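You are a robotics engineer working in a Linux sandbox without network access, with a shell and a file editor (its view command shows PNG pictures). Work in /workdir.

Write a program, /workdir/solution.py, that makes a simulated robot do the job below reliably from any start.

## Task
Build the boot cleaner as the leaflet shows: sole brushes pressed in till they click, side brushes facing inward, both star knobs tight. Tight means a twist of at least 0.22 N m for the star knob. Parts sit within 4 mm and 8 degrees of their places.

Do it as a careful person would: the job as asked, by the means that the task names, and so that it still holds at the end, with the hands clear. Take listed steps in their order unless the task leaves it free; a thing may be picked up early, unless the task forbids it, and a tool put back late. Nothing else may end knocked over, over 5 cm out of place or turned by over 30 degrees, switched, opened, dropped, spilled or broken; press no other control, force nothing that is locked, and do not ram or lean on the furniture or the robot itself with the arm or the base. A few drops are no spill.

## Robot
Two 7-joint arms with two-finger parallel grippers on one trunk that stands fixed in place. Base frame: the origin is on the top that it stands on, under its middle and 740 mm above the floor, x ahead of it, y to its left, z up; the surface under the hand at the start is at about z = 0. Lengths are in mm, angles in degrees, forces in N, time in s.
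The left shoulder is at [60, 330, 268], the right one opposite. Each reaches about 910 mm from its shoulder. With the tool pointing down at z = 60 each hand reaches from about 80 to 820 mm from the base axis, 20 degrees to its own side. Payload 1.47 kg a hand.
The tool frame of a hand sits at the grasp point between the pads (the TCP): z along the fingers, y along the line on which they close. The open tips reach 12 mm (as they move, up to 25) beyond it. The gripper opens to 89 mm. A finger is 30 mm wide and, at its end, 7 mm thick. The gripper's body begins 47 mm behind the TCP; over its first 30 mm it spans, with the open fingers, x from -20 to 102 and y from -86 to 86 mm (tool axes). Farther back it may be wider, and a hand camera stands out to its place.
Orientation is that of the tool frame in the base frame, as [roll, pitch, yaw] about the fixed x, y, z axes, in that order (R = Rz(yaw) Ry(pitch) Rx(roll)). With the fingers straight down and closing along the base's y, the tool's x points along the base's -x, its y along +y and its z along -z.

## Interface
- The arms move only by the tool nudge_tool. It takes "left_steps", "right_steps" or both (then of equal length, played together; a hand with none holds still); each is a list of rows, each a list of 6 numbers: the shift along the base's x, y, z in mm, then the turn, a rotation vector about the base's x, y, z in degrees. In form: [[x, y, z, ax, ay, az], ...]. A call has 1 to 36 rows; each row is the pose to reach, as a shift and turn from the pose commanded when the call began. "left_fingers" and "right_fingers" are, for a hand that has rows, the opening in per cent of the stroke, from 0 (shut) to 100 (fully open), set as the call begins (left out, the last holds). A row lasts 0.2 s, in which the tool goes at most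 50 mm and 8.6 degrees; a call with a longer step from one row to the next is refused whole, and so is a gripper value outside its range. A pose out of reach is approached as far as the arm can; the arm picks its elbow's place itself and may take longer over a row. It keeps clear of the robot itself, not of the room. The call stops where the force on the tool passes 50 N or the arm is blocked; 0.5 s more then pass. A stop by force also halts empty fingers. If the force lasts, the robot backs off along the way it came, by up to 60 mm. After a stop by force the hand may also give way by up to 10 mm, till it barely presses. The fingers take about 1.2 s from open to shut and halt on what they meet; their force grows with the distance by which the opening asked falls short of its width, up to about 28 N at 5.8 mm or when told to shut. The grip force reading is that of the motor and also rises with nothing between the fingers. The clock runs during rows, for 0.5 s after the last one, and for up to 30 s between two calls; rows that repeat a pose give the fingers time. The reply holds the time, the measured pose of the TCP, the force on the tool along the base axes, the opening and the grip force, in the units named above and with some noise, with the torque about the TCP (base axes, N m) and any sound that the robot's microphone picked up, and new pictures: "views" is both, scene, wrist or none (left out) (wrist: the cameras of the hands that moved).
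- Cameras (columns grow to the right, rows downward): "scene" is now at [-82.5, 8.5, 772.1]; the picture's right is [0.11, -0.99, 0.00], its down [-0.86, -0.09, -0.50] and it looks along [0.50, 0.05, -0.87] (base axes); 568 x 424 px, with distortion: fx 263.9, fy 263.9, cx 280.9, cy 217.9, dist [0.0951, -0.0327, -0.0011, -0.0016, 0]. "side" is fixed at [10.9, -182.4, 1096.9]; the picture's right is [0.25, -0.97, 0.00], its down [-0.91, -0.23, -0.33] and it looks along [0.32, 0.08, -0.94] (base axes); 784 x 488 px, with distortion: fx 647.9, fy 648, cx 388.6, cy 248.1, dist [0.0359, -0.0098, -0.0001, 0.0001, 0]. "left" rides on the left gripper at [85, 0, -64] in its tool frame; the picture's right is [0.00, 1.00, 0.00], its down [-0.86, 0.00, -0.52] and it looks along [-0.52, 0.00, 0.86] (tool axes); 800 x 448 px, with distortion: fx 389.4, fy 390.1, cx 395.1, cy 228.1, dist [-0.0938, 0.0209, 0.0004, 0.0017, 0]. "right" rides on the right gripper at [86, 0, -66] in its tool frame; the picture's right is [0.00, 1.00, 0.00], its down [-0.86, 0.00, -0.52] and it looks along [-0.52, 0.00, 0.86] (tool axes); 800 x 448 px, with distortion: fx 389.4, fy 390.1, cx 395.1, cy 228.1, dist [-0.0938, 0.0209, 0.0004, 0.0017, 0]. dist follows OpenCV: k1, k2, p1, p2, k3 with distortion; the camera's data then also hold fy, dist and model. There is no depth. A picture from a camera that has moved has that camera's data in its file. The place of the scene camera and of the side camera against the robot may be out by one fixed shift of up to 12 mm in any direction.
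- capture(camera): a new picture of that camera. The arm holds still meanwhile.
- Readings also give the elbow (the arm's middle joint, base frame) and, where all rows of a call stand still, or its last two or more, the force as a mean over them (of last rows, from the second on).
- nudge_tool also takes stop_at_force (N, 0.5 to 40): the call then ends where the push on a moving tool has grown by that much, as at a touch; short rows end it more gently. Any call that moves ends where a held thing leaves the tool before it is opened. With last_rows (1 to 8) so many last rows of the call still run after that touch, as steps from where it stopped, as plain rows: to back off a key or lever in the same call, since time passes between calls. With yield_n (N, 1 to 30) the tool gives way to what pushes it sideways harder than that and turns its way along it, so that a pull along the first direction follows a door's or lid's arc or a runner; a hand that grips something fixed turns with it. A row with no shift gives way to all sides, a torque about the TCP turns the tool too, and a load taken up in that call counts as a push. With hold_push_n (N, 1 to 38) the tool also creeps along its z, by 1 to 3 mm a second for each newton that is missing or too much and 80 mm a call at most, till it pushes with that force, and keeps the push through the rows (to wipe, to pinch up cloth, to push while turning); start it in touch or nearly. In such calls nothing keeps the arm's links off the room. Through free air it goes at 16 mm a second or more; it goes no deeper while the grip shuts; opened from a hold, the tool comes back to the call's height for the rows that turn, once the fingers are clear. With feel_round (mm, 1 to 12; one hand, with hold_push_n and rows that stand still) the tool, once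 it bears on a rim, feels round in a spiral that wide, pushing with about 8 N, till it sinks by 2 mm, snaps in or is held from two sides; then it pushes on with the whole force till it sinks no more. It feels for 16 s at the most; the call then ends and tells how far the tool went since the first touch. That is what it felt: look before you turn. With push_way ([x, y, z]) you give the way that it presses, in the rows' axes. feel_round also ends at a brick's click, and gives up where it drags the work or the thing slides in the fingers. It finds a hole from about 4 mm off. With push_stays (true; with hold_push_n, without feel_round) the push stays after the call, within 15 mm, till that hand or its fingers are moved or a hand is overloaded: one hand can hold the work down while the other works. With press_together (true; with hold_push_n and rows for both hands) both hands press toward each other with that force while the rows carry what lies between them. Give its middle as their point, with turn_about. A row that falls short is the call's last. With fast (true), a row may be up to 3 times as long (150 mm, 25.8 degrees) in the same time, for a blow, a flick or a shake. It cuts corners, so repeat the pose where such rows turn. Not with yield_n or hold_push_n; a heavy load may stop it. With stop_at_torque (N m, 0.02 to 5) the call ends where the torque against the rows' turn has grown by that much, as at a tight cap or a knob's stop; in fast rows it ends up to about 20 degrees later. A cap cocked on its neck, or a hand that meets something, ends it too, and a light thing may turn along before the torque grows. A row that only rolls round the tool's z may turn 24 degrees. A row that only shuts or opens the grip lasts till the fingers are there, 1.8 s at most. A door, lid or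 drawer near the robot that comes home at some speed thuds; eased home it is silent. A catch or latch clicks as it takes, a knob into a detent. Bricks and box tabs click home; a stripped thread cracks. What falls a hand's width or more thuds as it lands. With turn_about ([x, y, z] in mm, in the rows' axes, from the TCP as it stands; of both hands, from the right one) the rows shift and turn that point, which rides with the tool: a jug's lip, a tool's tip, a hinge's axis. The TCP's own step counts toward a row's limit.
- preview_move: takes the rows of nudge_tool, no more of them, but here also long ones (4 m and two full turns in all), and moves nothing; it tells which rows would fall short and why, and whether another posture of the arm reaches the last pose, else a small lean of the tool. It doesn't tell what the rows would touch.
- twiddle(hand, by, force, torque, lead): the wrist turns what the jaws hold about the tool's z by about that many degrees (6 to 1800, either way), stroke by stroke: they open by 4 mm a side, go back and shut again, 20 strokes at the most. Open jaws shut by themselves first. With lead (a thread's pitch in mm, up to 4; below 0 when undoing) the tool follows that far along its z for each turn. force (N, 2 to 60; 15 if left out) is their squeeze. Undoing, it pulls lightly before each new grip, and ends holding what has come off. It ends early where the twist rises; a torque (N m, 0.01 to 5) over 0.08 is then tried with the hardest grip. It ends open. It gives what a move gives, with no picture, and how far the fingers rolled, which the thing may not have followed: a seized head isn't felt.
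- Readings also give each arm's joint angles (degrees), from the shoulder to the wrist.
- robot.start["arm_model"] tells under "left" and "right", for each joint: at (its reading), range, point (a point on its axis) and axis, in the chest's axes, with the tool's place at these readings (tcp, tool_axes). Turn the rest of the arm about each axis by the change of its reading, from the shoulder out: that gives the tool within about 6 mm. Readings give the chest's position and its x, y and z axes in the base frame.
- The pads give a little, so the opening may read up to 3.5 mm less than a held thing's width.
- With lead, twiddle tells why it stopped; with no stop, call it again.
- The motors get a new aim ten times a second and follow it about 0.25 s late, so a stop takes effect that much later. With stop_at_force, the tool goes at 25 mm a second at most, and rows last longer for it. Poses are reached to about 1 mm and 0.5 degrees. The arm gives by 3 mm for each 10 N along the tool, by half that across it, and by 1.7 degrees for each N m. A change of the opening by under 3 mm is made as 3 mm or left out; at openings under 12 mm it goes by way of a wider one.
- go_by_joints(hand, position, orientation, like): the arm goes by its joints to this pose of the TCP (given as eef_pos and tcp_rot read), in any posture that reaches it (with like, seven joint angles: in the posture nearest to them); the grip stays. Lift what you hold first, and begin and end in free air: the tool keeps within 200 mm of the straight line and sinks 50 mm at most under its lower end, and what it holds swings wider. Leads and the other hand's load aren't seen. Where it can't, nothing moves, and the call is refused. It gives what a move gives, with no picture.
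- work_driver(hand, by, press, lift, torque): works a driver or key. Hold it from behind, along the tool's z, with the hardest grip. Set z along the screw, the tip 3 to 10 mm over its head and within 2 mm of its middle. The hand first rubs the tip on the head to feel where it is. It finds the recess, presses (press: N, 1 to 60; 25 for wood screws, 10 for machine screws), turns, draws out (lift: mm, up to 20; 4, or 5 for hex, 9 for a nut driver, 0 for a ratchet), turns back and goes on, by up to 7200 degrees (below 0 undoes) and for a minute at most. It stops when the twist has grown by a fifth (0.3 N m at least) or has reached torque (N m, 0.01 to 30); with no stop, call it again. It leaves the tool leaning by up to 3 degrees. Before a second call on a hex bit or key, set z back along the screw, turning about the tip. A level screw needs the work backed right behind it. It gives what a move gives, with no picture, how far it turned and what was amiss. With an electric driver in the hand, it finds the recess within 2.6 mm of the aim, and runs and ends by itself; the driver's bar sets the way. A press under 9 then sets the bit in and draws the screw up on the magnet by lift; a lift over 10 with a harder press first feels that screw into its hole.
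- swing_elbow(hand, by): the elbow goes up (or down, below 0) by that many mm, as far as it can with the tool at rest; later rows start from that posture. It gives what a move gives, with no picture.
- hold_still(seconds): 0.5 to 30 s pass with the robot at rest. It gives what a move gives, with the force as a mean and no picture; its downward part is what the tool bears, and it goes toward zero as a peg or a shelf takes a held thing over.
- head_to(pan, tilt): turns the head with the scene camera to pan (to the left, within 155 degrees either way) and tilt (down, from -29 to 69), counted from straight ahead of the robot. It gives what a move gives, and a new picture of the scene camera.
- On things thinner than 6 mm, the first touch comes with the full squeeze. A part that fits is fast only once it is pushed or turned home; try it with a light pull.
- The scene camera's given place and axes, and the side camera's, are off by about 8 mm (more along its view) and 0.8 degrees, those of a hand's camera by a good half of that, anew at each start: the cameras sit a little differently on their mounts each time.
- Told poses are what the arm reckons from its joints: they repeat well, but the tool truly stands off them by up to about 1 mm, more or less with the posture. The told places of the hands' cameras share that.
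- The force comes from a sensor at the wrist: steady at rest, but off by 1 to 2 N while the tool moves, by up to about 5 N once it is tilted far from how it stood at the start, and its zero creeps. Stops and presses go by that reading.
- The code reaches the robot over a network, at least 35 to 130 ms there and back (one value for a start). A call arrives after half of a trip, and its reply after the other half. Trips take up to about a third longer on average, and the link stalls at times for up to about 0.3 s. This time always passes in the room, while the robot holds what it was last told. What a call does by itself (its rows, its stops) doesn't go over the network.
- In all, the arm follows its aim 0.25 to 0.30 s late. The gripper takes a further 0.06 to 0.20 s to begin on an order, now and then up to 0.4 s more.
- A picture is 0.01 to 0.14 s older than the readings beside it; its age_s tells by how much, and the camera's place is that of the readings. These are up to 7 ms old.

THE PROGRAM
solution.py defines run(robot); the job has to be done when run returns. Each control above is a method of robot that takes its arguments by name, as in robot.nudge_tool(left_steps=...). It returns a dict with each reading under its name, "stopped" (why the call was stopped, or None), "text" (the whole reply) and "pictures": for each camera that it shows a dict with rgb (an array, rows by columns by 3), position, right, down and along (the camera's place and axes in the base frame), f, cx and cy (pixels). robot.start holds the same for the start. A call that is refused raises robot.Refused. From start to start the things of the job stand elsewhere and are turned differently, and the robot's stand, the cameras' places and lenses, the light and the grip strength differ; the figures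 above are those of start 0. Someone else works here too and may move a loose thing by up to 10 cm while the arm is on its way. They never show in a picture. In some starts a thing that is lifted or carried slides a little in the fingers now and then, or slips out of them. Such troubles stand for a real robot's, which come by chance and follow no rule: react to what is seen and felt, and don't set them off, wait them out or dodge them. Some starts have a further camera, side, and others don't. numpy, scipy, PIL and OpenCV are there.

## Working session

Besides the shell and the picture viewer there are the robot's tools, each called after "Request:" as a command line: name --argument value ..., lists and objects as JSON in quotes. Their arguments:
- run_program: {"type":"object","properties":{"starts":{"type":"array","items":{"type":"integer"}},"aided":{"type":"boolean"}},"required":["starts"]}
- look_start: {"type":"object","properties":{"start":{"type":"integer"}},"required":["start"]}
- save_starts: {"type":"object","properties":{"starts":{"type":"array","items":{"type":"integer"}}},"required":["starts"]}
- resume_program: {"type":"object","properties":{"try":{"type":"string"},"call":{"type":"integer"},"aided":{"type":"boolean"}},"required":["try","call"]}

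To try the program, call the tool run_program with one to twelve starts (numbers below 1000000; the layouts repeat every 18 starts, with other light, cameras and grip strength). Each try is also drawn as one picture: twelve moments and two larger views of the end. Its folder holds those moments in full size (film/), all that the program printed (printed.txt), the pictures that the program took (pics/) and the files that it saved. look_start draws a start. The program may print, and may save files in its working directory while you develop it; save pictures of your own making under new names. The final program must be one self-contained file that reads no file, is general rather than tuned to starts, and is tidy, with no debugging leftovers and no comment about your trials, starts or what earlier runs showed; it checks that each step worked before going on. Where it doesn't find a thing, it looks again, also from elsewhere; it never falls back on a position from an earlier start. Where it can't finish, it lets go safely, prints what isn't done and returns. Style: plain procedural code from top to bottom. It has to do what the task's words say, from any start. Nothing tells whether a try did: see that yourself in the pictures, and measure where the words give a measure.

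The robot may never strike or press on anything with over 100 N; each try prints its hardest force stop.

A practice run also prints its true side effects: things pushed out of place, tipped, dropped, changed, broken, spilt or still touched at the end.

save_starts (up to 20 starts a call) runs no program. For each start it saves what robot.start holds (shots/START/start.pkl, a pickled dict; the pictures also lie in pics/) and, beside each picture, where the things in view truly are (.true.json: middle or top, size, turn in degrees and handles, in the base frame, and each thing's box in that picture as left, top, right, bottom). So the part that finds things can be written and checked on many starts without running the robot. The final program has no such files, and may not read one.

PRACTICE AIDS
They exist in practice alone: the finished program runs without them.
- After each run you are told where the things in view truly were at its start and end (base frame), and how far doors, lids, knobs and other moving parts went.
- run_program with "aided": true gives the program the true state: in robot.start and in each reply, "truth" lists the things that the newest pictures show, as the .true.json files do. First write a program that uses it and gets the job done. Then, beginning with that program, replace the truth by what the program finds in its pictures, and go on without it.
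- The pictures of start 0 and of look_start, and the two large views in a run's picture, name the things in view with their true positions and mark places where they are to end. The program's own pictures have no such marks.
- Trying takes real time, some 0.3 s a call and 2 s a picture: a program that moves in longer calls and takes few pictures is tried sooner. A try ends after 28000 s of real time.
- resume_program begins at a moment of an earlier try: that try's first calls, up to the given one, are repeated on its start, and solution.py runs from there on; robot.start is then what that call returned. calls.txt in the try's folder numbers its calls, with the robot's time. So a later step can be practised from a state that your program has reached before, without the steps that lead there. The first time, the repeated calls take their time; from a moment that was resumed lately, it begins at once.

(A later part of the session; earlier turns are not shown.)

```bash
cd /workdir; ls; wc -l src/*.py dev_tail.py; cat mk.sh; cat dev_tail.py
```

```text
__pycache__
collect_tail.py
dat.py
dbg_tail.py
dev_tail.py
exp2_tail.py
exp_tail.py
fitfoot.py
kin.py
lab.py
lab2.py
lib0.py
m2.py
mk.sh
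mklay.py
my
p.py
pics
runs
shots
solution.py
src
src_v1
src_v2
start0
t1.py
t10.py
t11.py
t12.py
t13.py
t14.py
t15.py
t16.py
t17.py
t2.py
t3.py
t4.py
t5.py
t6.py
t7.py
t8.py
t9.py
test_tail.py
vis0.py
vw.py
  102 src/a_head.py
  136 src/b_arm.py
  162 src/b_shapes.py
   83 src/c_view.py
  177 src/d_find.py
  217 src/e_plan.py
  279 src/f_see.py
  256 src/g_steps.py
   74 dev_tail.py
 1486 total
#!/bin/sh
cd /workdir; cat src/*.py > solution.py; [ "$1" = final ] || cat dev_tail.py >> solution.py; python3 -m py_compile solution.py && wc -l solution.py


# ======== development only
import pickle as _pk, time as _tm, traceback as _tb
_S = SimpleNamespace(w=None, log=open('log.txt', 'w'), shots=[], t0=_tm.time())
def _log(*a):
    _S.log.write('%6.1f ' % (_S.w.reply['clock'] if _S.w else 0) + ' '.join(str(x) for x in a) + '\n'); _S.log.flush()
def _f(v, n=1): return '[' + ' '.join('%.*f' % (n, x) for x in np.ravel(v)) + ']'
def _d(a, b): return _f(difference(np.eye(4), inv(a) @ b), 1)
def _wrap(name, after=None, before=None):
    inner = globals()[name]
    def outer(*a, **k):
        if a and isinstance(a[0], SimpleNamespace) and hasattr(a[0], 'robot'): _S.w = a[0]
        b = before(*a, **k) if before else None
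        try: r = inner(*a, **k)
        except Exception as e:
            if not getattr(e, 'logged', 0): _log(name, 'RAISED', type(e).__name__, e.args[-1]); e.logged = 1
            raise
        if after: after(r, b, *a, **k)
        return r
    globals()[name] = outer
def _after_look(v, b, w):
    p = dict(v.picture); p['rgb'] = cv2.imencode('.png', p['rgb'])[1]
    tag = [f.name for f in _tb.extract_stack() if f.name not in ('outer', '_after_look', '<listcomp>')][-1]
    _S.shots.append(dict(hand=v.hand, tag=tag, pic=p, reply={k: x for k, x in w.reply.items() if k not in ('pictures', 'text')},
        mount=dict(w.mount), foot=w.foot and w.foot.frame, built=list(w.built), held=w.held and (w.held.kind, w.held.grip), loose=[(p.kind, p.frame) for p in w.loose], fixed={k: t.frame for k, t in w.fixed.items()}))
    note = ''
    if w.held and 'truth' in w.reply and w.held.grip is not None and tag != 'note_grip':
        F = v.tool @ w.held.grip; top = max(s.high[2] for s in w.held.solids)
        c = carry(F, [0, 13 * (w.held.kind == 'side brush'), top / 2]); zs = carry(F, np.vstack([corners(s) for s in w.held.solids]))[:, 2]
        ts = [t for t in w.reply['truth'] if t['name'] == w.held.kind]
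        if ts:
            t = min(ts, key=lambda t: np.linalg.norm(np.subtract(t['centre'], c)))
            note = 'TRUE-held ' + _f(F[:3, :3].T @ (t['centre'] - c)) + ' z ' + _f(np.subtract(t['foot_top_z'], [zs.min(), zs.max()]))
    if tag not in ('look_from', 'note_grip', 'close_on') or w.built and tag == 'look_from': _log('  look', len(_S.shots) - 1, tag, note)
_wrap('look', _after_look)
def _before_reply(w, hand, reply, aim=None):
    heard = reply['text'][reply['text'].index('heard'):][:60].replace('\n', ' ') if 'heard' in reply['text'] else ''
    r, p, y = reply[hand + '_tcp_rot']; m = pose(*reply[hand + '_eef_pos'], y, p, r)
    e = difference(aim, m) if aim is not None else np.zeros(6)
    if reply['stopped'] or heard or aim is None or np.linalg.norm(e[:3]) > 2.5:
        st = (reply['stopped'] or ''); st = 'F' if 'force on the tool changed' in st else st[st.find(':') + 1:][:50]
        _log('    reply', hand[0], _f(m[:3, 3]), 'err', _f(e[:3], 0), 'F', _f(reply[hand + '_wrist_force'], 0), 'o', reply[hand + '_opening'], st, heard[:14], 'u %.1f' % (inv(w.foot.frame) @ m @ w.held.grip)[2, 3] if w.held and hand == w.hand else '')
_wrap('take_reply', before=_before_reply)
_wrap('choose_grasp', lambda p, b, w, parts: _log('PLAN', p.part.kind, _f(p.part.frame[:3, 3], 0), 'tilt %.0f' % tilt_of(p.part.frame), p.name, 'w', p.width, 'side', p.grasp.side, 'direct' if p.direct else 'via'))
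_wrap('choose_spot', lambda r, b, *a: _log('SPOT', _f(r[:2, 3], 0), '%.0f' % tilt_of(r)))
_wrap('choose_meeting', lambda r, b, *a: _log('MEET', _f(r[:3, 3], 0)))
_wrap('travel', lambda r, b, w, h, g, *a, **k: (r and not (w.held and h == w.hand)) or _log('  travel', r, h, _f(g[:3, 3], 0)))
_wrap('haul', lambda r, b, w, g: r or _log('  haul failed', _f(g[:3, 3], 0)))
_wrap('swing', lambda r, b, *a: r or _log('  swing refused'))
_wrap('in_reach', lambda r, b, w, h, *g: (r and len(g) < 3) or _log('  reach', r, h, _f(g[-1][:3, 3], 0), 'z', _f([x[2, 3] for x in g[::2]], 0)))
_wrap('close_on', lambda r, b, w, p, g, *a: _log(' close_on', r, _d(inv(g.tool), p.grip) if r else '', '%.2f' % _S.share))
_wrap('fit', lambda r, b, *a, **k: setattr(_S, 'share', r[1]))
_wrap('best_fit', lambda r, b, *a, **k: (setattr(_S, 'share', r[1]), setattr(_S, 'frame', r[0])))
_wrap('see_part', lambda r, b, w, p: _log('  see_part', r, _d(b, p.frame), '%.2f' % _S.share), lambda w, p: p.frame)
def _gh(r, b, w, v):
    px, n = w.held.marks; o = find_edges(v.colour, px, n, 6)[0] if len(px) else np.zeros(0); a = abs(n[:, 1]) > 0.7
    _log('  grip_holds', r, *['%d:%.1f' % (len(g), np.median(abs(g)) if len(g) else 0) for g in (o[a], o[~a])])
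_wrap('grip_holds', _gh)
_wrap('see_foot', lambda r, b, w, v: _log('  see_foot', r, _d(b, w.foot.frame), '%.2f' % _S.share), lambda w, v: w.foot.frame)
_wrap('see_seated', lambda r, b, w, p, pl: _log('  see_seated', r, _d(w.foot.frame @ pl, _S.frame), '%.2f' % _S.share))
_wrap('identify', lambda r, b, w, v, k, a: _log('  identify', k, len(v), None if r is None else _f([*r[:3, 3], yaw_of(r), tilt_of(r)], 0)))
_wrap('lower_into', lambda r, b, w, p: _log(' lower_into', r, '%.1f' % underside(w), _f(p[:2, 3], 0)))
_wrap('press_home', lambda r, b, *a: _log(' press_home', r))
_wrap('tighten', lambda r, b, *a: _log(' tighten', r))
_wrap('calibrate', lambda r, b, w, h, v: _log('calib', h, _d(np.eye(4), w.mount[h]), _f([*w.foot.frame[:2, 3], yaw_of(w.foot.frame)]), '%.2f' % _S.share))
_wrap('list_parts', lambda r, b, w, v: _log('parts', r, *[p.kind[:4] + _f([*p.frame[:2, 3], yaw_of(p.frame)], 0) for p in w.loose]))
_run = run
def run(robot):
    try: _run(robot)
    finally:
        st = {k: v for k, v in robot.start.items() if k not in ('pictures', 'truth', 'text')}
        _pk.dump(dict(start=st, shots=_S.shots, truth=[]), open('data.pkl', 'wb'))
        print('pictures', len(_S.shots), 'real s', round(_tm.time() - _S.t0), 'cpu', round(_tm.process_time()))
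```

```bash
cd /workdir; cat src/a_head.py src/b_arm.py src/b_shapes.py
```

```text
"""Builds the boot cleaner in the leaflet's order, with both hands and their cameras.

Poses are 4 x 4 matrices; lengths are in mm and angles in degrees. A part's own frame lies in the
middle of its underside, with x along its length and z up. The foot's frame lies on the table
between its two rods, with x pointing away from the slots of the mud bar.
"""
import itertools
from contextlib import suppress
from operator import itemgetter
from types import SimpleNamespace

import cv2
import numpy as np
from scipy.optimize import linprog
from scipy.spatial.transform import Rotation

HANDS = {"left": 1, "right": -1}  # the side of the trunk that each arm stands on
FULL_OPENING = 88.8
FLIP = np.diag([1.0, -1.0, -1.0, 1.0])  # from an upright frame to a tool that points down
first, second = itemgetter(0), itemgetter(1)


class Trouble(Exception):
    """A step didn't work."""


class Lost(Trouble):
    """A part isn't where it should be, and has to be looked for. Holds the part and what happened."""


# ---------------------------------------------------------------- poses

def pose(x=0.0, y=0.0, z=0.0, yaw=0.0, pitch=0.0, roll=0.0):
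    out = np.eye(4)
    out[:3, :3] = Rotation.from_euler("xyz", [roll, pitch, yaw], degrees=True).as_matrix()
    out[:3, 3] = x, y, z
    return out


def shift_and_turn(six):
    """The pose that a shift and a rotation vector stand for."""
    out = np.eye(4)
    out[:3, :3] = cv2.Rodrigues(np.radians(np.asarray(six[3:], float)))[0]
    out[:3, 3] = six[:3]
    return out


def difference(start, end):
    """The shift and the rotation vector, in the base's axes, that lead from one pose to another."""
    turn = Rotation.from_matrix(end[:3, :3] @ start[:3, :3].T).as_rotvec(degrees=True)
    return np.concatenate([end[:3, 3] - start[:3, 3], turn])


def apart(one, other):
    """The distance and the angle between two poses."""
    return np.linalg.norm(difference(one, other).reshape(2, 3), axis=1)


def inv(frame):
    return np.linalg.inv(frame)


def carry(frame, points):
    return np.asarray(points, float) @ frame[:3, :3].T + frame[:3, 3]


def yaw_of(frame):
    return np.degrees(np.arctan2(frame[1, 0], frame[0, 0]))


def tilt_of(frame):
    return np.degrees(np.arccos(np.clip(frame[2, 2], -1, 1)))


def level(frame):
    return pose(*frame[:3, 3], yaw_of(frame))


def wrap(angle):
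    return (angle + 180.0) % 360.0 - 180.0


def raised(frame, by):
    return pose(z=by) @ frame


def at_height(frame, z):
    return raised(frame, z - frame[2, 3])


def tip_length(opening):
    """How far the finger tips reach beyond the TCP; the fingers swing on links of 55 mm."""
    return np.sqrt(55.0 ** 2 - (opening / 2 - 8.9) ** 2) - 30.0


def tips_gain(width, narrower):
    return tip_length(narrower) - tip_length(width)


def other_hand(hand):
    return next(name for name in HANDS if name != hand)


# ---------------------------------------------------------------- the arms

def tool_pose(w, hand):
    roll, pitch, yaw = w.reply[hand + "_tcp_rot"]
    return pose(*w.reply[hand + "_eef_pos"], yaw, pitch, roll)


def joints(w, hand):
    return np.array(w.reply[hand + "_joint angles"], float)


def opening(w, hand):
    return w.reply[hand + "_opening"]


def shoulder(w, hand):
    return np.array(w.robot.start["arm_model"][hand]["point"][0][:2])


def bearing_of(w, hand, frame):
    """The direction and the distance from a shoulder to a frame, seen from above."""
    out = frame[:2, 3] - shoulder(w, hand)
    return np.degrees(np.arctan2(out[1], out[0])), np.linalg.norm(out)


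def forward(w, hand, angles):
    """The tool's pose at these joint angles, and its shift and turn for a degree of each joint."""
    arm = w.robot.start["arm_model"][hand]
    frame, points, axes = np.eye(4), [], []
    frame[:3, 3] = w.robot.start["chest position"]
    for point, axis, turn in zip(arm["point"], arm["axis"], np.subtract(angles, arm["at"])):
        points.append(carry(frame, point))
        axes.append(frame[:3, :3] @ axis)
        step = shift_and_turn([0, 0, 0, *np.multiply(axis, turn)])
        step[:3, 3] = point - step[:3, :3] @ point
        frame = frame @ step
    tool = np.eye(4)
    tool[:3, :3], tool[:3, 3] = np.transpose(arm["tool_axes"]), arm["tcp"]
    tool = frame @ tool
    return tool, np.hstack([np.radians(np.cross(axes, tool[:3, 3] - points)), axes]).T


def posture(w, hand, goal, swivel=0.0):
    """Joint angles with the elbow up that bring the tool to the goal, or None.

    The swivel is the forearm's roll. Rolled over, the wrist stands beyond the hand, which lets
    the hand come close to its own shoulder.
    """
    arm = w.robot.start["arm_model"][hand]
    bearing, reach = bearing_of(w, hand, goal)
    sense, reach = np.sign(arm["axis"][0][2]), reach + (140 if swivel else 0)
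    angles = np.array([sense * bearing, reach / 5 - 90, 0, 190 - reach / 6, swivel, -50 if swivel else 60,
                       wrap(sense * (bearing - yaw_of(goal)) - swivel)])
    weights = np.array([1, 1, 1, 3, 3, 3, 0.004, 0.1 if swivel else 0.002])
    for _ in range(25):
        tool, slopes = forward(w, hand, angles)
        miss = weights * np.append(difference(tool, goal), [-angles[2], swivel - angles[4]])
        step = np.linalg.lstsq(weights[:, None] * np.vstack([slopes, np.eye(7)[[2, 4]]]), miss, rcond=None)[0]
        angles += step / max(1, abs(step).max() / 20)
        if abs(step).max() < 0.05:
            break
    angles[6] = wrap(angles[6])
    low, high = np.transpose(arm["range"])
    return angles if np.linalg.norm(miss[:6]) < 1 and np.all((angles > low + 4) & (angles < high - 4)) else None


def take_reply(w, hand, reply, aim=None):
    """Keeps a reply, and the pose that the hand is now commanded to. Tells whether it got to the aim."""
    w.reply = reply
    measured = tool_pose(w, hand)
    reached = aim is not None and not reply["stopped"] and np.all(apart(aim, measured) < [5, 2])
    w.aim[hand] = aim if reached else measured
    w.clicked |= "snap" in reply["text"] or "click" in reply["text"]
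    if w.held and hand == w.hand:
        w.held.frame = measured @ w.held.grip
        if "left the tool" in (reply["stopped"] or "") or opening(w, hand) < w.held.width - 3:
            raise Lost(w.held, "slipped in the fingers")
    return reached


def poses_along(start, goals, step):
    """Poses on straight ways from goal to goal, at most `step` mm and 8 degrees apart."""
    poses = []
    for goal in goals:
        count = max(1, int(np.ceil(max(apart(start, goal) / [step, 8]))))
        for way in np.linspace(0, difference(start, goal), count + 1)[1:]:
            poses.append(shift_and_turn([0, 0, 0, *way[3:]]) @ start)
            poses[-1][:3, 3] = start[:3, 3] + way[:3]
        start = goal
    return poses


def rows_of(start, poses):
    """The rows that lead through the poses; their turns go on smoothly past half a turn."""
    rows = [np.zeros(6)]
    for row in (difference(start, frame) for frame in poses):
        if np.linalg.norm(row[3:] - rows[-1][3:]) > 180:
            row[3:] *= 1 - 360 / np.linalg.norm(row[3:])
        rows.append(row)
    return [row.tolist() for row in rows[1:]]


def move(w, hand, *goals, step=40.0, width=None, **options):
    """Goes straight from goal to goal, by at most `step` mm a row. Tells whether it got there."""
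    if width is not None:
        options[hand + "_fingers"] = float(np.clip(100 * width / FULL_OPENING, 0, 100))
    poses = poses_along(w.aim[hand], goals, step)
    for start in range(0, len(poses), 36):
        batch = poses[start:start + 36]
        reply = w.robot.nudge_tool(**{hand + "_steps": rows_of(w.aim[hand], batch)}, **options)
        if not take_reply(w, hand, reply, batch[-1]):
            return False
    return True


def in_reach(w, hand, *goals):
    """Whether the arm can go straight from goal to goal without meeting the robot or a joint's end."""
    rows = rows_of(w.aim[hand], poses_along(w.aim[hand], goals, 30))
    rows = rows[::-(len(rows) // 36 + 1)][::-1]
    return "fall short" not in w.robot.preview_move(**{hand + "_steps": rows})["text"]


def swing(w, hand, goal, angles):
    """Goes by the joints to the goal in the posture given, in stages if the wrist rolls over."""
    stages = np.linspace(joints(w, hand), angles, 4 if abs(joints(w, hand)[4] - angles[4]) > 90 else 2)
    for aim, like in zip([forward(w, hand, stage)[0] for stage in stages[1:-1]] + [goal], stages[1:]):
        turn = Rotation.from_matrix(aim[:3, :3]).as_euler("xyz", degrees=True)
        try:
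            reply = w.robot.go_by_joints(hand=hand, position=aim[:3, 3].tolist(), orientation=turn.tolist(),
                                         like=like.tolist())
        except w.robot.Refused:
            return False
        take_reply(w, hand, reply, aim)
    return True

# ---------------------------------------------------------------- shapes

def box(x0, x1, y0, y1, z0, z1, crisp=True):
    """A block. One that isn't crisp, like a bed of bristles, hides things but has no edges to fit."""
    return SimpleNamespace(low=np.array([x0, min(y0, y1), z0], float), round=False, crisp=crisp,
                           high=np.array([x1, max(y0, y1), z1], float))


def peg(x, y, radius, z0, z1, crisp=True, lobes=0.0):
    """An upright cylinder, with six lobes if they are given a height. A flat one is the rim of a hole."""
    solid = box(x - radius, x + radius, y - radius, y + radius, z0, z1, crisp)
    solid.round, solid.lobes = True, lobes
    return solid


ROD, ROD_TOP, PLATE_TOP = 108.0, 109.0, 12.0
PLATE = box(-97.5, 84.6, -134.6, 134.6, 0, 9.8)  # its top edges are rounded, so they show lower
FOOT = [PLATE, box(71.2, 76.7, -74.5, 74.5, 12.3, 18.7), box(-76.7, -71.2, -74.5, 74.5, 12.3, 18.7)]
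for s in (-1, 1):
    FOOT += [box(-59.5, 59.5, y0 * s, y1 * s, 12.3, 18.7) for y0, y1 in ((22.2, 33.7), (78.2, 91.6), (124.3, 130.6))]
    FOOT += [box(-97, -91.5, 78.3 * s, 97.6 * s, 12.3, 39.8), box(-83.4, -77.8, 78.3 * s, 97.6 * s, 12.3, 39.8),
             box(-91.5, -83.4, 91.2 * s, 97.6 * s, 12.3, 39.8), peg(0, ROD * s, 3.8, 12.3, ROD_TOP)]
SHAPES = {
    "foot": FOOT,
    "sole brush": [box(-70, 70, -20.7, 20.7, 1.5, 17), box(-66, 66, -18.5, 18.5, 17, 38, False)],
    "mud bar": [box(-90, 90, -3, 3, 0, 45)],
    "side brush": [box(-70, 70, -15, 15, 0, 85), peg(0, 0, 5, 85, 85), box(-66, 66, 15, 41, 33, 70, False)],
    "rain cover": [box(-70, 70, -19, 19, 13, 15), peg(0, 0, 4.7, 15, 15), box(-70, 70, 16, 19, 0, 13),
                   box(-70, 70, -19, -16, 0, 13)],
    "star knob": [peg(0, 0, 16.2, 12.5, 23.5, lobes=1.6), peg(0, 0, 9, 0, 12.5)],
    "rest": [box(-60, 60, -20, 20, 0, 18, False)],
    "leaflet": [box(-97 + z * 0.36, 97, -210, 210, z, z + 33, False) for z in range(0, 240, 33)],
    "head's post": [peg(0, 0, 56, 0, 70, False), peg(0, 0, 44, 70, 420, False)],
    "arm's base": [peg(0, 0, 66, 0, 12, False), peg(0, 0, 50, 0, 160, False), peg(0, 0, 68, 160, 330, False)],
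}
HAND = [box(-20, 20, -52, 52, -80, -47), box(-57, 40, -52, 52, -150, -78), box(20, 112, -46, 46, -110, -58),
        peg(0, 0, 48, -300, -150)]


def thing(kind, frame):
    """A thing on the table. One that is held also has its grip: its frame in the tool's."""
    return SimpleNamespace(kind=kind, frame=frame, solids=SHAPES[kind], grip=None, width=None, side=0, marks=None)


def finger_solids(width):
    """The two fingers at this opening, in the tool's frame."""
    tip = tip_length(width)
    steps = ((8, tip - 12, tip), (16, tip - 50, tip - 11), (25, tip - 62, tip - 50), (48, -60, tip - 62))
    return [box(-15, 15, s * width / 2, s * (width / 2 + thick), z0, z1, False)
            for s in (-1, 1) for thick, z0, z1 in steps]


def corners(solid):
    if not solid.round:
        return np.array(list(itertools.product(*zip(solid.low, solid.high))))
    ring = [(np.cos(angle), np.sin(angle), z) for angle in np.radians(range(0, 360, 30)) for z in (-1, 1)]
    return (solid.low + solid.high) / 2 + (solid.high - solid.low) / 2 * ring


def filling(solids, spacing=14):
    """Points that fill the solids."""
    points = []
    for solid in solids:
        grid = np.array(list(itertools.product(*(np.linspace(low, high, int((high - low) / spacing) + 2)
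                                                 for low, high in zip(solid.low, solid.high)))))
        points.append(grid[distances(grid, solid) < 2])
    return np.vstack(points)


def distances(points, solid):
    """How far each point lies outside a solid."""
    half = (solid.high - solid.low) / 2
    off = abs(points - solid.low - half)
    if solid.round:
        off[:, 0], off[:, 1] = np.hypot(off[:, 0], off[:, 1]), 0
    return np.linalg.norm(np.maximum(off - half, 0), axis=1) + np.minimum((off - half).max(axis=1), 0)


def room(points, things):
    """The least distance from the points to the things, counted up to 40 mm."""
    least = 40.0
    for other in things:
        local = carry(inv(other.frame), points)
        local = local[np.all(abs(local[:, :2]) < (260 if other.kind in ("foot", "leaflet") else 135), axis=1)]
        least = min([least] + [distances(local, solid).min() for solid in other.solids if len(local)])
    return least


def come_to_rest(kind, frame, things):
    """The frame in which a part rests on the table and on the things that reach no higher than its middle."""
    points = carry(frame, filling(SHAPES[kind], 6))
    middle, floors = points.mean(axis=0), np.zeros(len(points))
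    for other in things:
        local = carry(inv(other.frame), points)
        for solid in other.solids:
            local[:, 2] = solid.high[2]
            tops = carry(other.frame, local)[:, 2]
            floors = np.maximum(floors, tops * (distances(local, solid) < 0.1) * (tops < middle[2] + 12))
    levers = np.column_stack([np.ones(len(points)), points[:, :2] - middle[:2]])
    rise, along, across = linprog([1, 0, 0], -levers, points[:, 2] - floors,
                                  bounds=[(None, None), (-0.4, 0.4), (-0.4, 0.4)]).x
    return shift_and_turn([*middle + [0, 0, rise], *np.degrees([across, -along, 0])]) @ pose(*-middle) @ frame


def skyline(things):
    """A map, in cells of 5 mm, of how high the things stand within 20 mm of each place."""
    points = np.vstack([carry(other.frame, filling(other.solids)) for other in things])
    tops = np.zeros((500, 500), np.float32)
    np.maximum.at(tops, cells(points), points[:, 2])
    return cv2.dilate(tops, cv2.getStructuringElement(cv2.MORPH_ELLIPSE, (9, 9)))


def cells(points):
    return tuple(np.clip(np.round(points[:, :2].T / 5).astype(int) + 250, 0, 499))


def clear_of(tops, tool, points):
    """The tool's pose at the height where its points pass 15 mm over the skyline."""
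    placed = carry(tool, points)
    return raised(tool, (tops[cells(placed)] - placed[:, 2]).max() + 15)


def hidden(points, eye, solids):
    """Which points have a solid between them and the eye."""
    rays, out = eye - points + 1e-9, np.zeros(len(points), bool)
    for solid in solids:
        margin = 0.05 + solid.round * 0.15 * (solid.high - solid.low) * [1, 1, 0]
        if solid.high[2] > solid.low[2]:
            one, other = (solid.low + margin - points) / rays, (solid.high - margin - points) / rays
            enter, leave = np.minimum(one, other).max(1), np.maximum(one, other).min(1)
            out |= (leave > np.maximum(enter, 0)) & (enter < 1)
    return out


def edges_of(solid, eye):
    """The edges of a solid as pairs of ends; for a round one, those that make its outline from the eye."""
    if not solid.round:
        ends = corners(solid)
        return [(ends[i], ends[i | bit]) for i in range(8) for bit in (1, 2, 4) if not i & bit]
    middle, radius = (solid.low + solid.high)[:2] / 2, (solid.high[0] - solid.low[0]) / 2
    half = 30 if solid.lobes else 12
    angles = np.arctan2(*(eye[:2] - middle)[::-1]) + np.linspace(-0.5, 1.5, 2 * half + 1) * np.pi
    rim = middle + ((radius + solid.lobes * np.cos(6 * angles)) * [np.cos(angles), np.sin(angles)]).T
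    ends = sorted((solid.high[2], solid.low[2]), key=lambda z: abs(z - eye[2]))
    near, far = (np.insert(rim, 2, z, axis=1) for z in ends)
    edges = list(zip(near[:-1], near[1:]))
    if solid.high[2] > solid.low[2]:
        edges += list(zip(far[:half], far[1:])) + [(far[0], near[0]), (far[half], near[half])]
    return edges


def edge_points(solids, eye):
    """Points along the crisp edges, about six pixels apart, and the edges' directions there."""
    points, ways = [], []
    for start, end in (edge for solid in solids if solid.crisp for edge in edges_of(solid, eye)):
        sight = start + end - 2 * eye
        count = int(np.linalg.norm(np.cross(end - start, sight)) / (sight @ sight) * 130) + 1
        points.append(start + np.outer((np.arange(count) + 1) / (count + 1), end - start))
        ways.append(np.tile((end - start) / np.linalg.norm(end - start), (count, 1)))
    return np.vstack(points), np.vstack(ways)
```

```bash
cd /workdir; cat src/c_view.py src/d_find.py
```

```text
# ---------------------------------------------------------------- pictures

def make_view(w, hand, picture):
    """A hand camera's picture, with the pose that the robot tells for the camera."""
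    told = np.eye(4)
    left, _, right = np.linalg.svd(np.transpose([picture["right"], picture["down"], picture["along"]]))
    told[:3, :3], told[:3, 3] = left @ right, picture["position"]
    colour = cv2.GaussianBlur(picture["rgb"].astype(np.float32), (0, 0), 0.8) / 255
    view = SimpleNamespace(hand=hand, picture=picture, told=told, colour=colour, tool=tool_pose(w, hand),
                           opening=opening(w, hand), classes=None)
    blank_robot(w, view)
    return view


def eye_of(w, view):
    return view.told @ w.mount[view.hand]


def project(view, eye, points):
    """The pixels of points in the base frame, seen from the camera pose `eye`."""
    picture = view.picture
    seen = (points - eye[:3, 3]) @ eye[:3, :3]
    depth = np.maximum(seen[..., 2], 1.0)
    x, y = seen[..., 0] / depth, seen[..., 1] / depth
    k1, k2, p1, p2, k3 = picture["dist"]
    r2 = np.minimum(x * x + y * y, 2.5)
    bulge = 1 + r2 * (k1 + r2 * (k2 + r2 * k3))
    return np.stack([picture["f"] * (x * bulge + 2 * p1 * x * y + p2 * (r2 + 2 * x * x)) + picture["cx"],
                     picture["fy"] * (y * bulge + 2 * p2 * x * y + p1 * (r2 + 2 * y * y)) + picture["cy"]], -1)


def sample(image, pixels, way=cv2.INTER_LINEAR):
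    return cv2.remap(image, pixels.astype(np.float32), None, way)


def blank_out(w, view, frame, solids, margin):
    """Marks the pixels that these solids cover as telling nothing."""
    eye, covered = eye_of(w, view), np.zeros(view.free.shape, np.uint8)
    for solid in solids:
        ends = carry(frame, corners(solid))
        points = np.vstack([np.linspace(one, other, 7) for one, other in itertools.combinations(ends, 2)])
        points = points[(points - eye[:3, 3]) @ eye[:3, 2] > 15]
        if len(points):
            cv2.fillConvexPoly(covered, cv2.convexHull(project(view, eye, points).astype(np.int32)), 1)
    view.free[cv2.dilate(covered, np.ones((margin, margin), np.uint8)) > 0] = 0


def blank_robot(w, view):
    view.free = np.ones(view.colour.shape[:2], np.float32)
    blank_out(w, view, view.tool, finger_solids(view.opening), 9 if view.hand in w.calibrated else 37)
    for member in w.trunk:
        blank_out(w, view, member.frame, member.solids, 3)


def ramp(value, start, end):
    return np.clip((value - start) / (end - start), 0, 1)


def classes_of(w, view):
    """How well each pixel fits each class, by its colour against the table's. Black and tawny are bristles."""
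    if view.classes is None:
        grid = np.moveaxis(np.mgrid[80:700:6, -600:600:6, 0:1][..., 0], 0, -1)
        pixels = project(view, eye_of(w, view), grid)
        logs = np.log(view.colour + 0.04)
        table = sample(logs, pixels)[sample(view.free, pixels) > 0.99]
        tint = table @ [-0.5, 1, -0.5]
        table = np.median(table[tint < np.percentile(tint, 25) + 0.04], axis=0)
        r, g, b = np.moveaxis(logs - table, -1, 0)
        light, warmth, tint = (r + g + b) / 3, r - b, g - (r + b) / 2
        white = ramp(light, 0.15, 0.3) * ramp(logs[..., 0] - logs[..., 2], 0.16, 0.08)
        red = ramp(tint, -0.12, -0.25)
        wood = ramp(warmth + 0.6 * light, 0.12, 0.3) * ramp(warmth, -0.2, -0.1) * (1 - red) * (1 - white)
        green = ramp(tint, 0.03, 0.08) * ramp(g - r, 0.05, 0.15) * (1 - wood)
        dark = ramp(light, -0.35, -1.2) * (1 - green)
        metal = np.maximum(white, ramp(warmth, -0.05, -0.14) * (1 - green) * (1 - dark) * (1 - wood))
        tuft = np.ones((2 * int(2600 / max(view.told[2, 3], 150)) + 1,) * 2, np.uint8)
        rough = cv2.morphologyEx(light, cv2.MORPH_CLOSE, tuft) - cv2.morphologyEx(light, cv2.MORPH_OPEN, tuft)
        black = cv2.morphologyEx(dark * ramp(warmth, 0.7, 0.45) * (1 - red), cv2.MORPH_CLOSE, tuft)
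        tawny = cv2.morphologyEx(ramp(warmth, 0.3, 0.6) * (1 - red), cv2.MORPH_CLOSE, tuft) * ramp(rough, 0.15, 0.45)
        view.classes = dict(green=green, red=red, wood=wood, metal=metal, dark=dark, black=black, tawny=tawny)
    return view.classes


# ---------------------------------------------------------------- finding things

# What each thing looks like from above. A cue is a class of colour at a height: it fills the first
# rectangles (x0, x1, y0, y1) and is missing from the second ones.
CUES = {
    "foot": [("green", 10, [(-95, 82, -132, 132)],
              [(-116, -102, -135, 135), (89, 103, -135, 135), (-98, 85, 139, 153), (-98, 85, -153, -139)])],
    "leaflet": [("metal", 5, [(-95, -50, -205, 205)], [(-130, -100, -210, 210)]),
                ("metal", 25, [(-95, -65, 150, 205)], [(-95, -65, 214, 250)]),
                ("metal", 25, [(-95, -65, -205, -150)], [(-95, -65, -250, -214)])],
    "sole brush": [("black", 28, [(-62, 62, -14, 14)], [(-70, 70, 25, 33), (-70, 70, -33, -25)]),
                   ("black", 28, [(-64, -46, -14, 14)], [(-86, -74, -16, 16)]),
                   ("black", 28, [(46, 64, -14, 14)], [(74, 86, -16, 16)])],
    "mud bar": [("metal", 45, [(-88, 88, -2, 2)], [(-88, 88, 6, 12), (-88, 88, -12, -6)]),
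                ("metal", 45, [(-88, -70, -2, 2), (70, 88, -2, 2)], [(-108, -94, -2, 2), (94, 108, -2, 2)])],
    "rest": [("wood", 12, [(-56, 56, 7, 17), (-56, 56, -17, -7)], [(-56, 56, 26, 34), (-56, 56, -34, -26)]),
             ("metal", 51, [(-88, 88, -2, 2)], [(-88, 88, 6, 12), (-88, 88, -12, -6)]),
             ("metal", 51, [(-88, -70, -2, 2), (70, 88, -2, 2)], [(-108, -94, -2, 2), (94, 108, -2, 2)])],
    "side brush": [("wood", 85, [(-68, 68, -13, 13)], [(-70, 70, -40, -20), (-90, -74, -15, 15), (74, 90, -15, 15)]),
                   ("wood", 85, [(-14, -7, -10, 10), (7, 14, -10, 10), (-7, 7, 7, 12), (-7, 7, -12, -7)], [(-2, 2, -2, 2)]),
                   ("tawny", 62, [(-60, 60, 22, 38)], [(-60, 60, 50, 58), (-60, 60, -34, -18)])],
    "rain cover": [("metal", 15, [(-68, 68, -17, 17)], [(-70, 70, 23, 31), (-70, 70, -31, -23)]),
                   ("metal", 15, [(-68, -54, -17, 17), (54, 68, -17, 17)], [(-84, -74, -19, 19), (74, 84, -19, 19)]),
                   ("dark", 15, [(-2, 2, -2, 2)], [(-14, -7, -10, 10), (7, 14, -10, 10)])],
    "star knob": [("red", 20, [(-11, 11, -11, 11)],
                   [(-28, -21, -20, 20), (21, 28, -20, 20), (-20, 20, 21, 28), (-20, 20, -28, -21)])],
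}
TABLE = (20, 720, -660, 660)
# The turns about its length at which a fallen part comes to rest, and the colours of its solids.
LIES = {"sole brush": (0, -82, 180), "mud bar": (0, 90), "side brush": (0, -52, -90, 90),
        "rain cover": (0, 90, 180), "star knob": (0, 54, 90, 180)}
COLOURS = {"sole brush": {"wood": [0], "black": [1]}, "mud bar": {"metal": [0]}, "star knob": {"red": [0]},
           "side brush": {"wood": [0], "tawny": [2]}, "rain cover": {"metal": [0, 2, 3]}}


def lying(kind, lie):
    """The frame of a part that lies on the table, turned about its length."""
    frame = pose(roll=lie)
    return raised(frame, -min(carry(frame, corners(solid))[:, 2].min() for solid in SHAPES[kind]) if lie else 0)


def cues_of(kind, lie):
    if not lie:
        return CUES[kind]
    cues, frame = [], lying(kind, lie)
    for name, numbers in COLOURS[kind].items():
        ends = carry(frame, np.vstack([corners(SHAPES[kind][number]) for number in numbers]))
        (x0, y0, _), (x1, y1, top) = ends.min(axis=0), ends.max(axis=0)
        middle, sky = carry(inv(frame), [[0, (y0 + y1) / 2, top], [0, (y0 + y1) / 2, 999]])
        if len(COLOURS[kind]) == 1 or not hidden(middle[None], sky, SHAPES[kind])[0]:
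            ring = [(x0 - 14, x0 - 5, y0, y1), (x1 + 5, x1 + 14, y0, y1), (x0, x1, y0 - 14, y0 - 5),
                    (x0, x1, y1 + 5, y1 + 14)]
            cues.append((name, top, [(x0 + 2, x1 - 2, y0 + 2, y1 - 2)], ring))
    return cues


def top_view(w, views, name, height, xs, ys):
    """A class of colour on a level plane, as the mean over the pictures; undecided where none shows it."""
    grid = np.stack(np.meshgrid(xs, ys, [height], indexing="ij"), -1)[:, :, 0]
    total = weights = np.zeros(grid.shape[:2])
    for view in views:
        eye = eye_of(w, view)
        pixels = project(view, eye, grid)
        weight = sample(view.free, pixels) * (eye[2, 3] / np.linalg.norm(grid - eye[:3, 3], axis=2)) ** 8
        total, weights = total + weight * sample(classes_of(w, view)[name], pixels), weights + weight
    return ((total + 0.0008) / (weights + 0.002)).astype(np.float32)


def stencil(inside, outside, yaw, cell):
    """The kernel that takes the mean over some rectangles less the mean over others."""
    half = int(max(np.hypot(max(-x0, x1), max(-y0, y1)) for x0, x1, y0, y1 in inside + outside) / cell) + 2
    grid = np.moveaxis(np.mgrid[-half:half + 1, -half:half + 1], 0, -1) * cell @ pose(yaw=yaw)[:2, :2]
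    x, y = grid[..., 0], grid[..., 1]
    inner, outer = (sum(ramp(np.min([x - x0, x1 - x, y - y0, y1 - y], axis=0), -cell / 2, cell / 2)
                        for x0, x1, y0, y1 in rectangles) for rectangles in (inside, outside))
    return (inner / inner.sum() - outer / outer.sum()).astype(np.float32)


def find(w, views, kind, count=1, area=TABLE, lie=0, floor=0):
    """The likeliest places of a kind of thing within an area, as (likeness, frame)."""
    cell = 5.0 if kind in ("foot", "leaflet") else 2.0
    rim, cues = 50 * cell, cues_of(kind, lie)
    xs, ys = np.arange(area[0] - rim, area[1] + rim, cell), np.arange(area[2] - rim, area[3] + rim, cell)
    maps = [top_view(w, views, name, floor + height, xs, ys) for name, height, _, _ in cues]
    best, best_yaw = np.zeros((2, len(xs), len(ys)))
    span = 360 if lie % 180 else {"star knob": 1, "side brush": 360, "leaflet": 360}.get(kind, 180)
    for yaw in np.arange(0, span, 2 if kind in ("mud bar", "rest") else 4):
        fits = [cv2.filter2D(image, -1, stencil(inside, outside, yaw, cell))
                for image, (_, _, inside, outside) in zip(maps, cues)]
        likeness = (np.mean(fits, axis=0) + np.min(fits, axis=0)) / 2
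        best_yaw[likeness > best] = yaw
        best = np.maximum(best, likeness)
    x, y = np.meshgrid(xs, ys, indexing="ij")
    best[(x < area[0]) | (x > area[1]) | (y < area[2]) | (y > area[3])] = 0
    found = []
    for _ in range(count):
        at = np.unravel_index(best.argmax(), best.shape)
        frame = pose(x[at], y[at], floor, best_yaw[at])
        found.append((best[at], frame @ lying(kind, lie)))
        along, across = np.moveaxis((np.stack([x - x[at], y - y[at]], -1)) @ frame[:2, :2], -1, 0)
        best[(abs(along) < (32 if kind == "star knob" else 120)) & (abs(across) < 36)] = 0
    return found


def find_edges(image, pixels, normals, reach):
    """How far along its normal the nearest strong edge lies from each pixel, and how strong it is."""
    steps = np.arange(-reach - 1, reach + 1.1, 0.5)
    lines = pixels[:, None] + steps[:, None] * normals[:, None]
    beside = normals[:, None, ::-1] * [1.5, -1.5]
    profile = sum(sample(image, lines + k * beside, cv2.INTER_CUBIC) for k in (-1, 0, 1)) / 3
    slope = np.linalg.norm(np.atleast_3d(profile[:, 2:] - profile[:, :-2]), axis=2)
    before, here, after = slope[:, :-2], slope[:, 1:-1], slope[:, 2:]
    peaks = here * (here >= before) * (here >= after)
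    at = np.arange(len(pixels)), np.argmax(peaks * np.exp(-0.5 * (steps[2:-2] / reach) ** 2), axis=1)
    shift = 0.25 * (before - after)[at] / ((before - 2 * here + after)[at] - 1e-9)
    level = np.atleast_3d(profile[:, 2:-2]).mean(axis=2)[at]
    return steps[2:-2][at[1]] + np.clip(shift, -0.25, 0.25), peaks[at] / (abs(level) + 0.04)


def match_edges(view, eye, frame, solids, others, reach, image):
    """Pairs the visible edge points of solids with edges in a picture, and tells how clear each edge is."""
    local_eye = carry(inv(frame), eye[:3, 3])
    points, ways = edge_points(solids, local_eye)
    placed = carry(frame, points)
    pixels = project(view, eye, placed)
    shown = ~hidden(points, local_eye, solids) & (sample(view.free, pixels[None])[0] > 0.99)
    shown &= np.all((pixels > 3) & (pixels < np.subtract(view.free.shape[::-1], 4)), axis=1)
    for other in others:
        back = inv(other.frame)
        shown &= ~hidden(carry(back, placed), carry(back, eye[:3, 3]), other.solids)
    points, pixels = points[shown], pixels[shown]
    normals = (project(view, eye, carry(frame, points + 0.1 * ways[shown])) - pixels)[:, ::-1] * [1, -1]
    normals /= np.linalg.norm(normals, axis=1, keepdims=True) + 1e-9
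    offsets, strength = find_edges(image, pixels, normals, reach) if shown.any() else np.zeros((2, 0))
    return SimpleNamespace(points=points, pixels=pixels + offsets[:, None] * normals, normals=normals,
                           clarity=np.sqrt(ramp(strength, 0.02, 0.2)))


def fit(w, views, frame, solids, slack, reaches=(6, 4, 3, 2), others=(), name=None, calibrate=False):
    """Lays the edges of solids on the edges in pictures.

    The slack tells how far the frame may shift (along, across, up) and turn. With a name, only the
    outline of that class of colour counts. With calibrate, the seat of the camera on its hand is
    fitted too. Gives the frame, and the share of the visible edge points that lie on a clear edge.
    """
    hand, share, axes = views[0].hand, 0.0, level(frame)
    slack = np.concatenate([slack, np.multiply([8, 8, 12, 1, 1, 1], calibrate)])
    mounts, guess = dict(w.mount), np.zeros(np.count_nonzero(slack))

    def unpack(values):
        change = np.zeros(12)
        change[slack > 0] = values * slack[slack > 0]
        eyes = [view.told @ mounts[view.hand] @ shift_and_turn(change[6:]) for view in views]
        return axes @ shift_and_turn(change[:6]) @ inv(axes) @ frame, eyes

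    def misses(values):
        placed, eyes = unpack(values)
        return np.concatenate([np.sum((project(view, eye, carry(placed, match.points)) - match.pixels) * match.normals, 1)
                               for view, eye, match in zip(views, eyes, matches)])

    for reach in reaches:
        placed, eyes = unpack(guess)
        matches = [match_edges(view, eye, placed, solids, others, reach,
                               classes_of(w, view)[name] if name else view.colour) for view, eye in zip(views, eyes)]
        miss, clarity = misses(guess), np.concatenate([match.clarity for match in matches])
        for _ in range(4):
            slopes = np.transpose([(misses(guess + step) - miss) / 1e-3 for step in np.eye(len(guess)) * 1e-3])
            weighted = slopes.T * clarity / (1 + (miss / max(0.6, reach / 3)) ** 2)
            guess = guess - np.linalg.solve(weighted @ slopes + np.eye(len(guess)), weighted @ miss + guess)
            miss = misses(guess)
        share = np.sum(clarity[abs(miss) < 1.2]) / max(len(miss), 30)
    placed, eyes = unpack(guess)
    if calibrate:
        w.mount[hand] = inv(views[0].told) @ eyes[0]
    return placed, share
```

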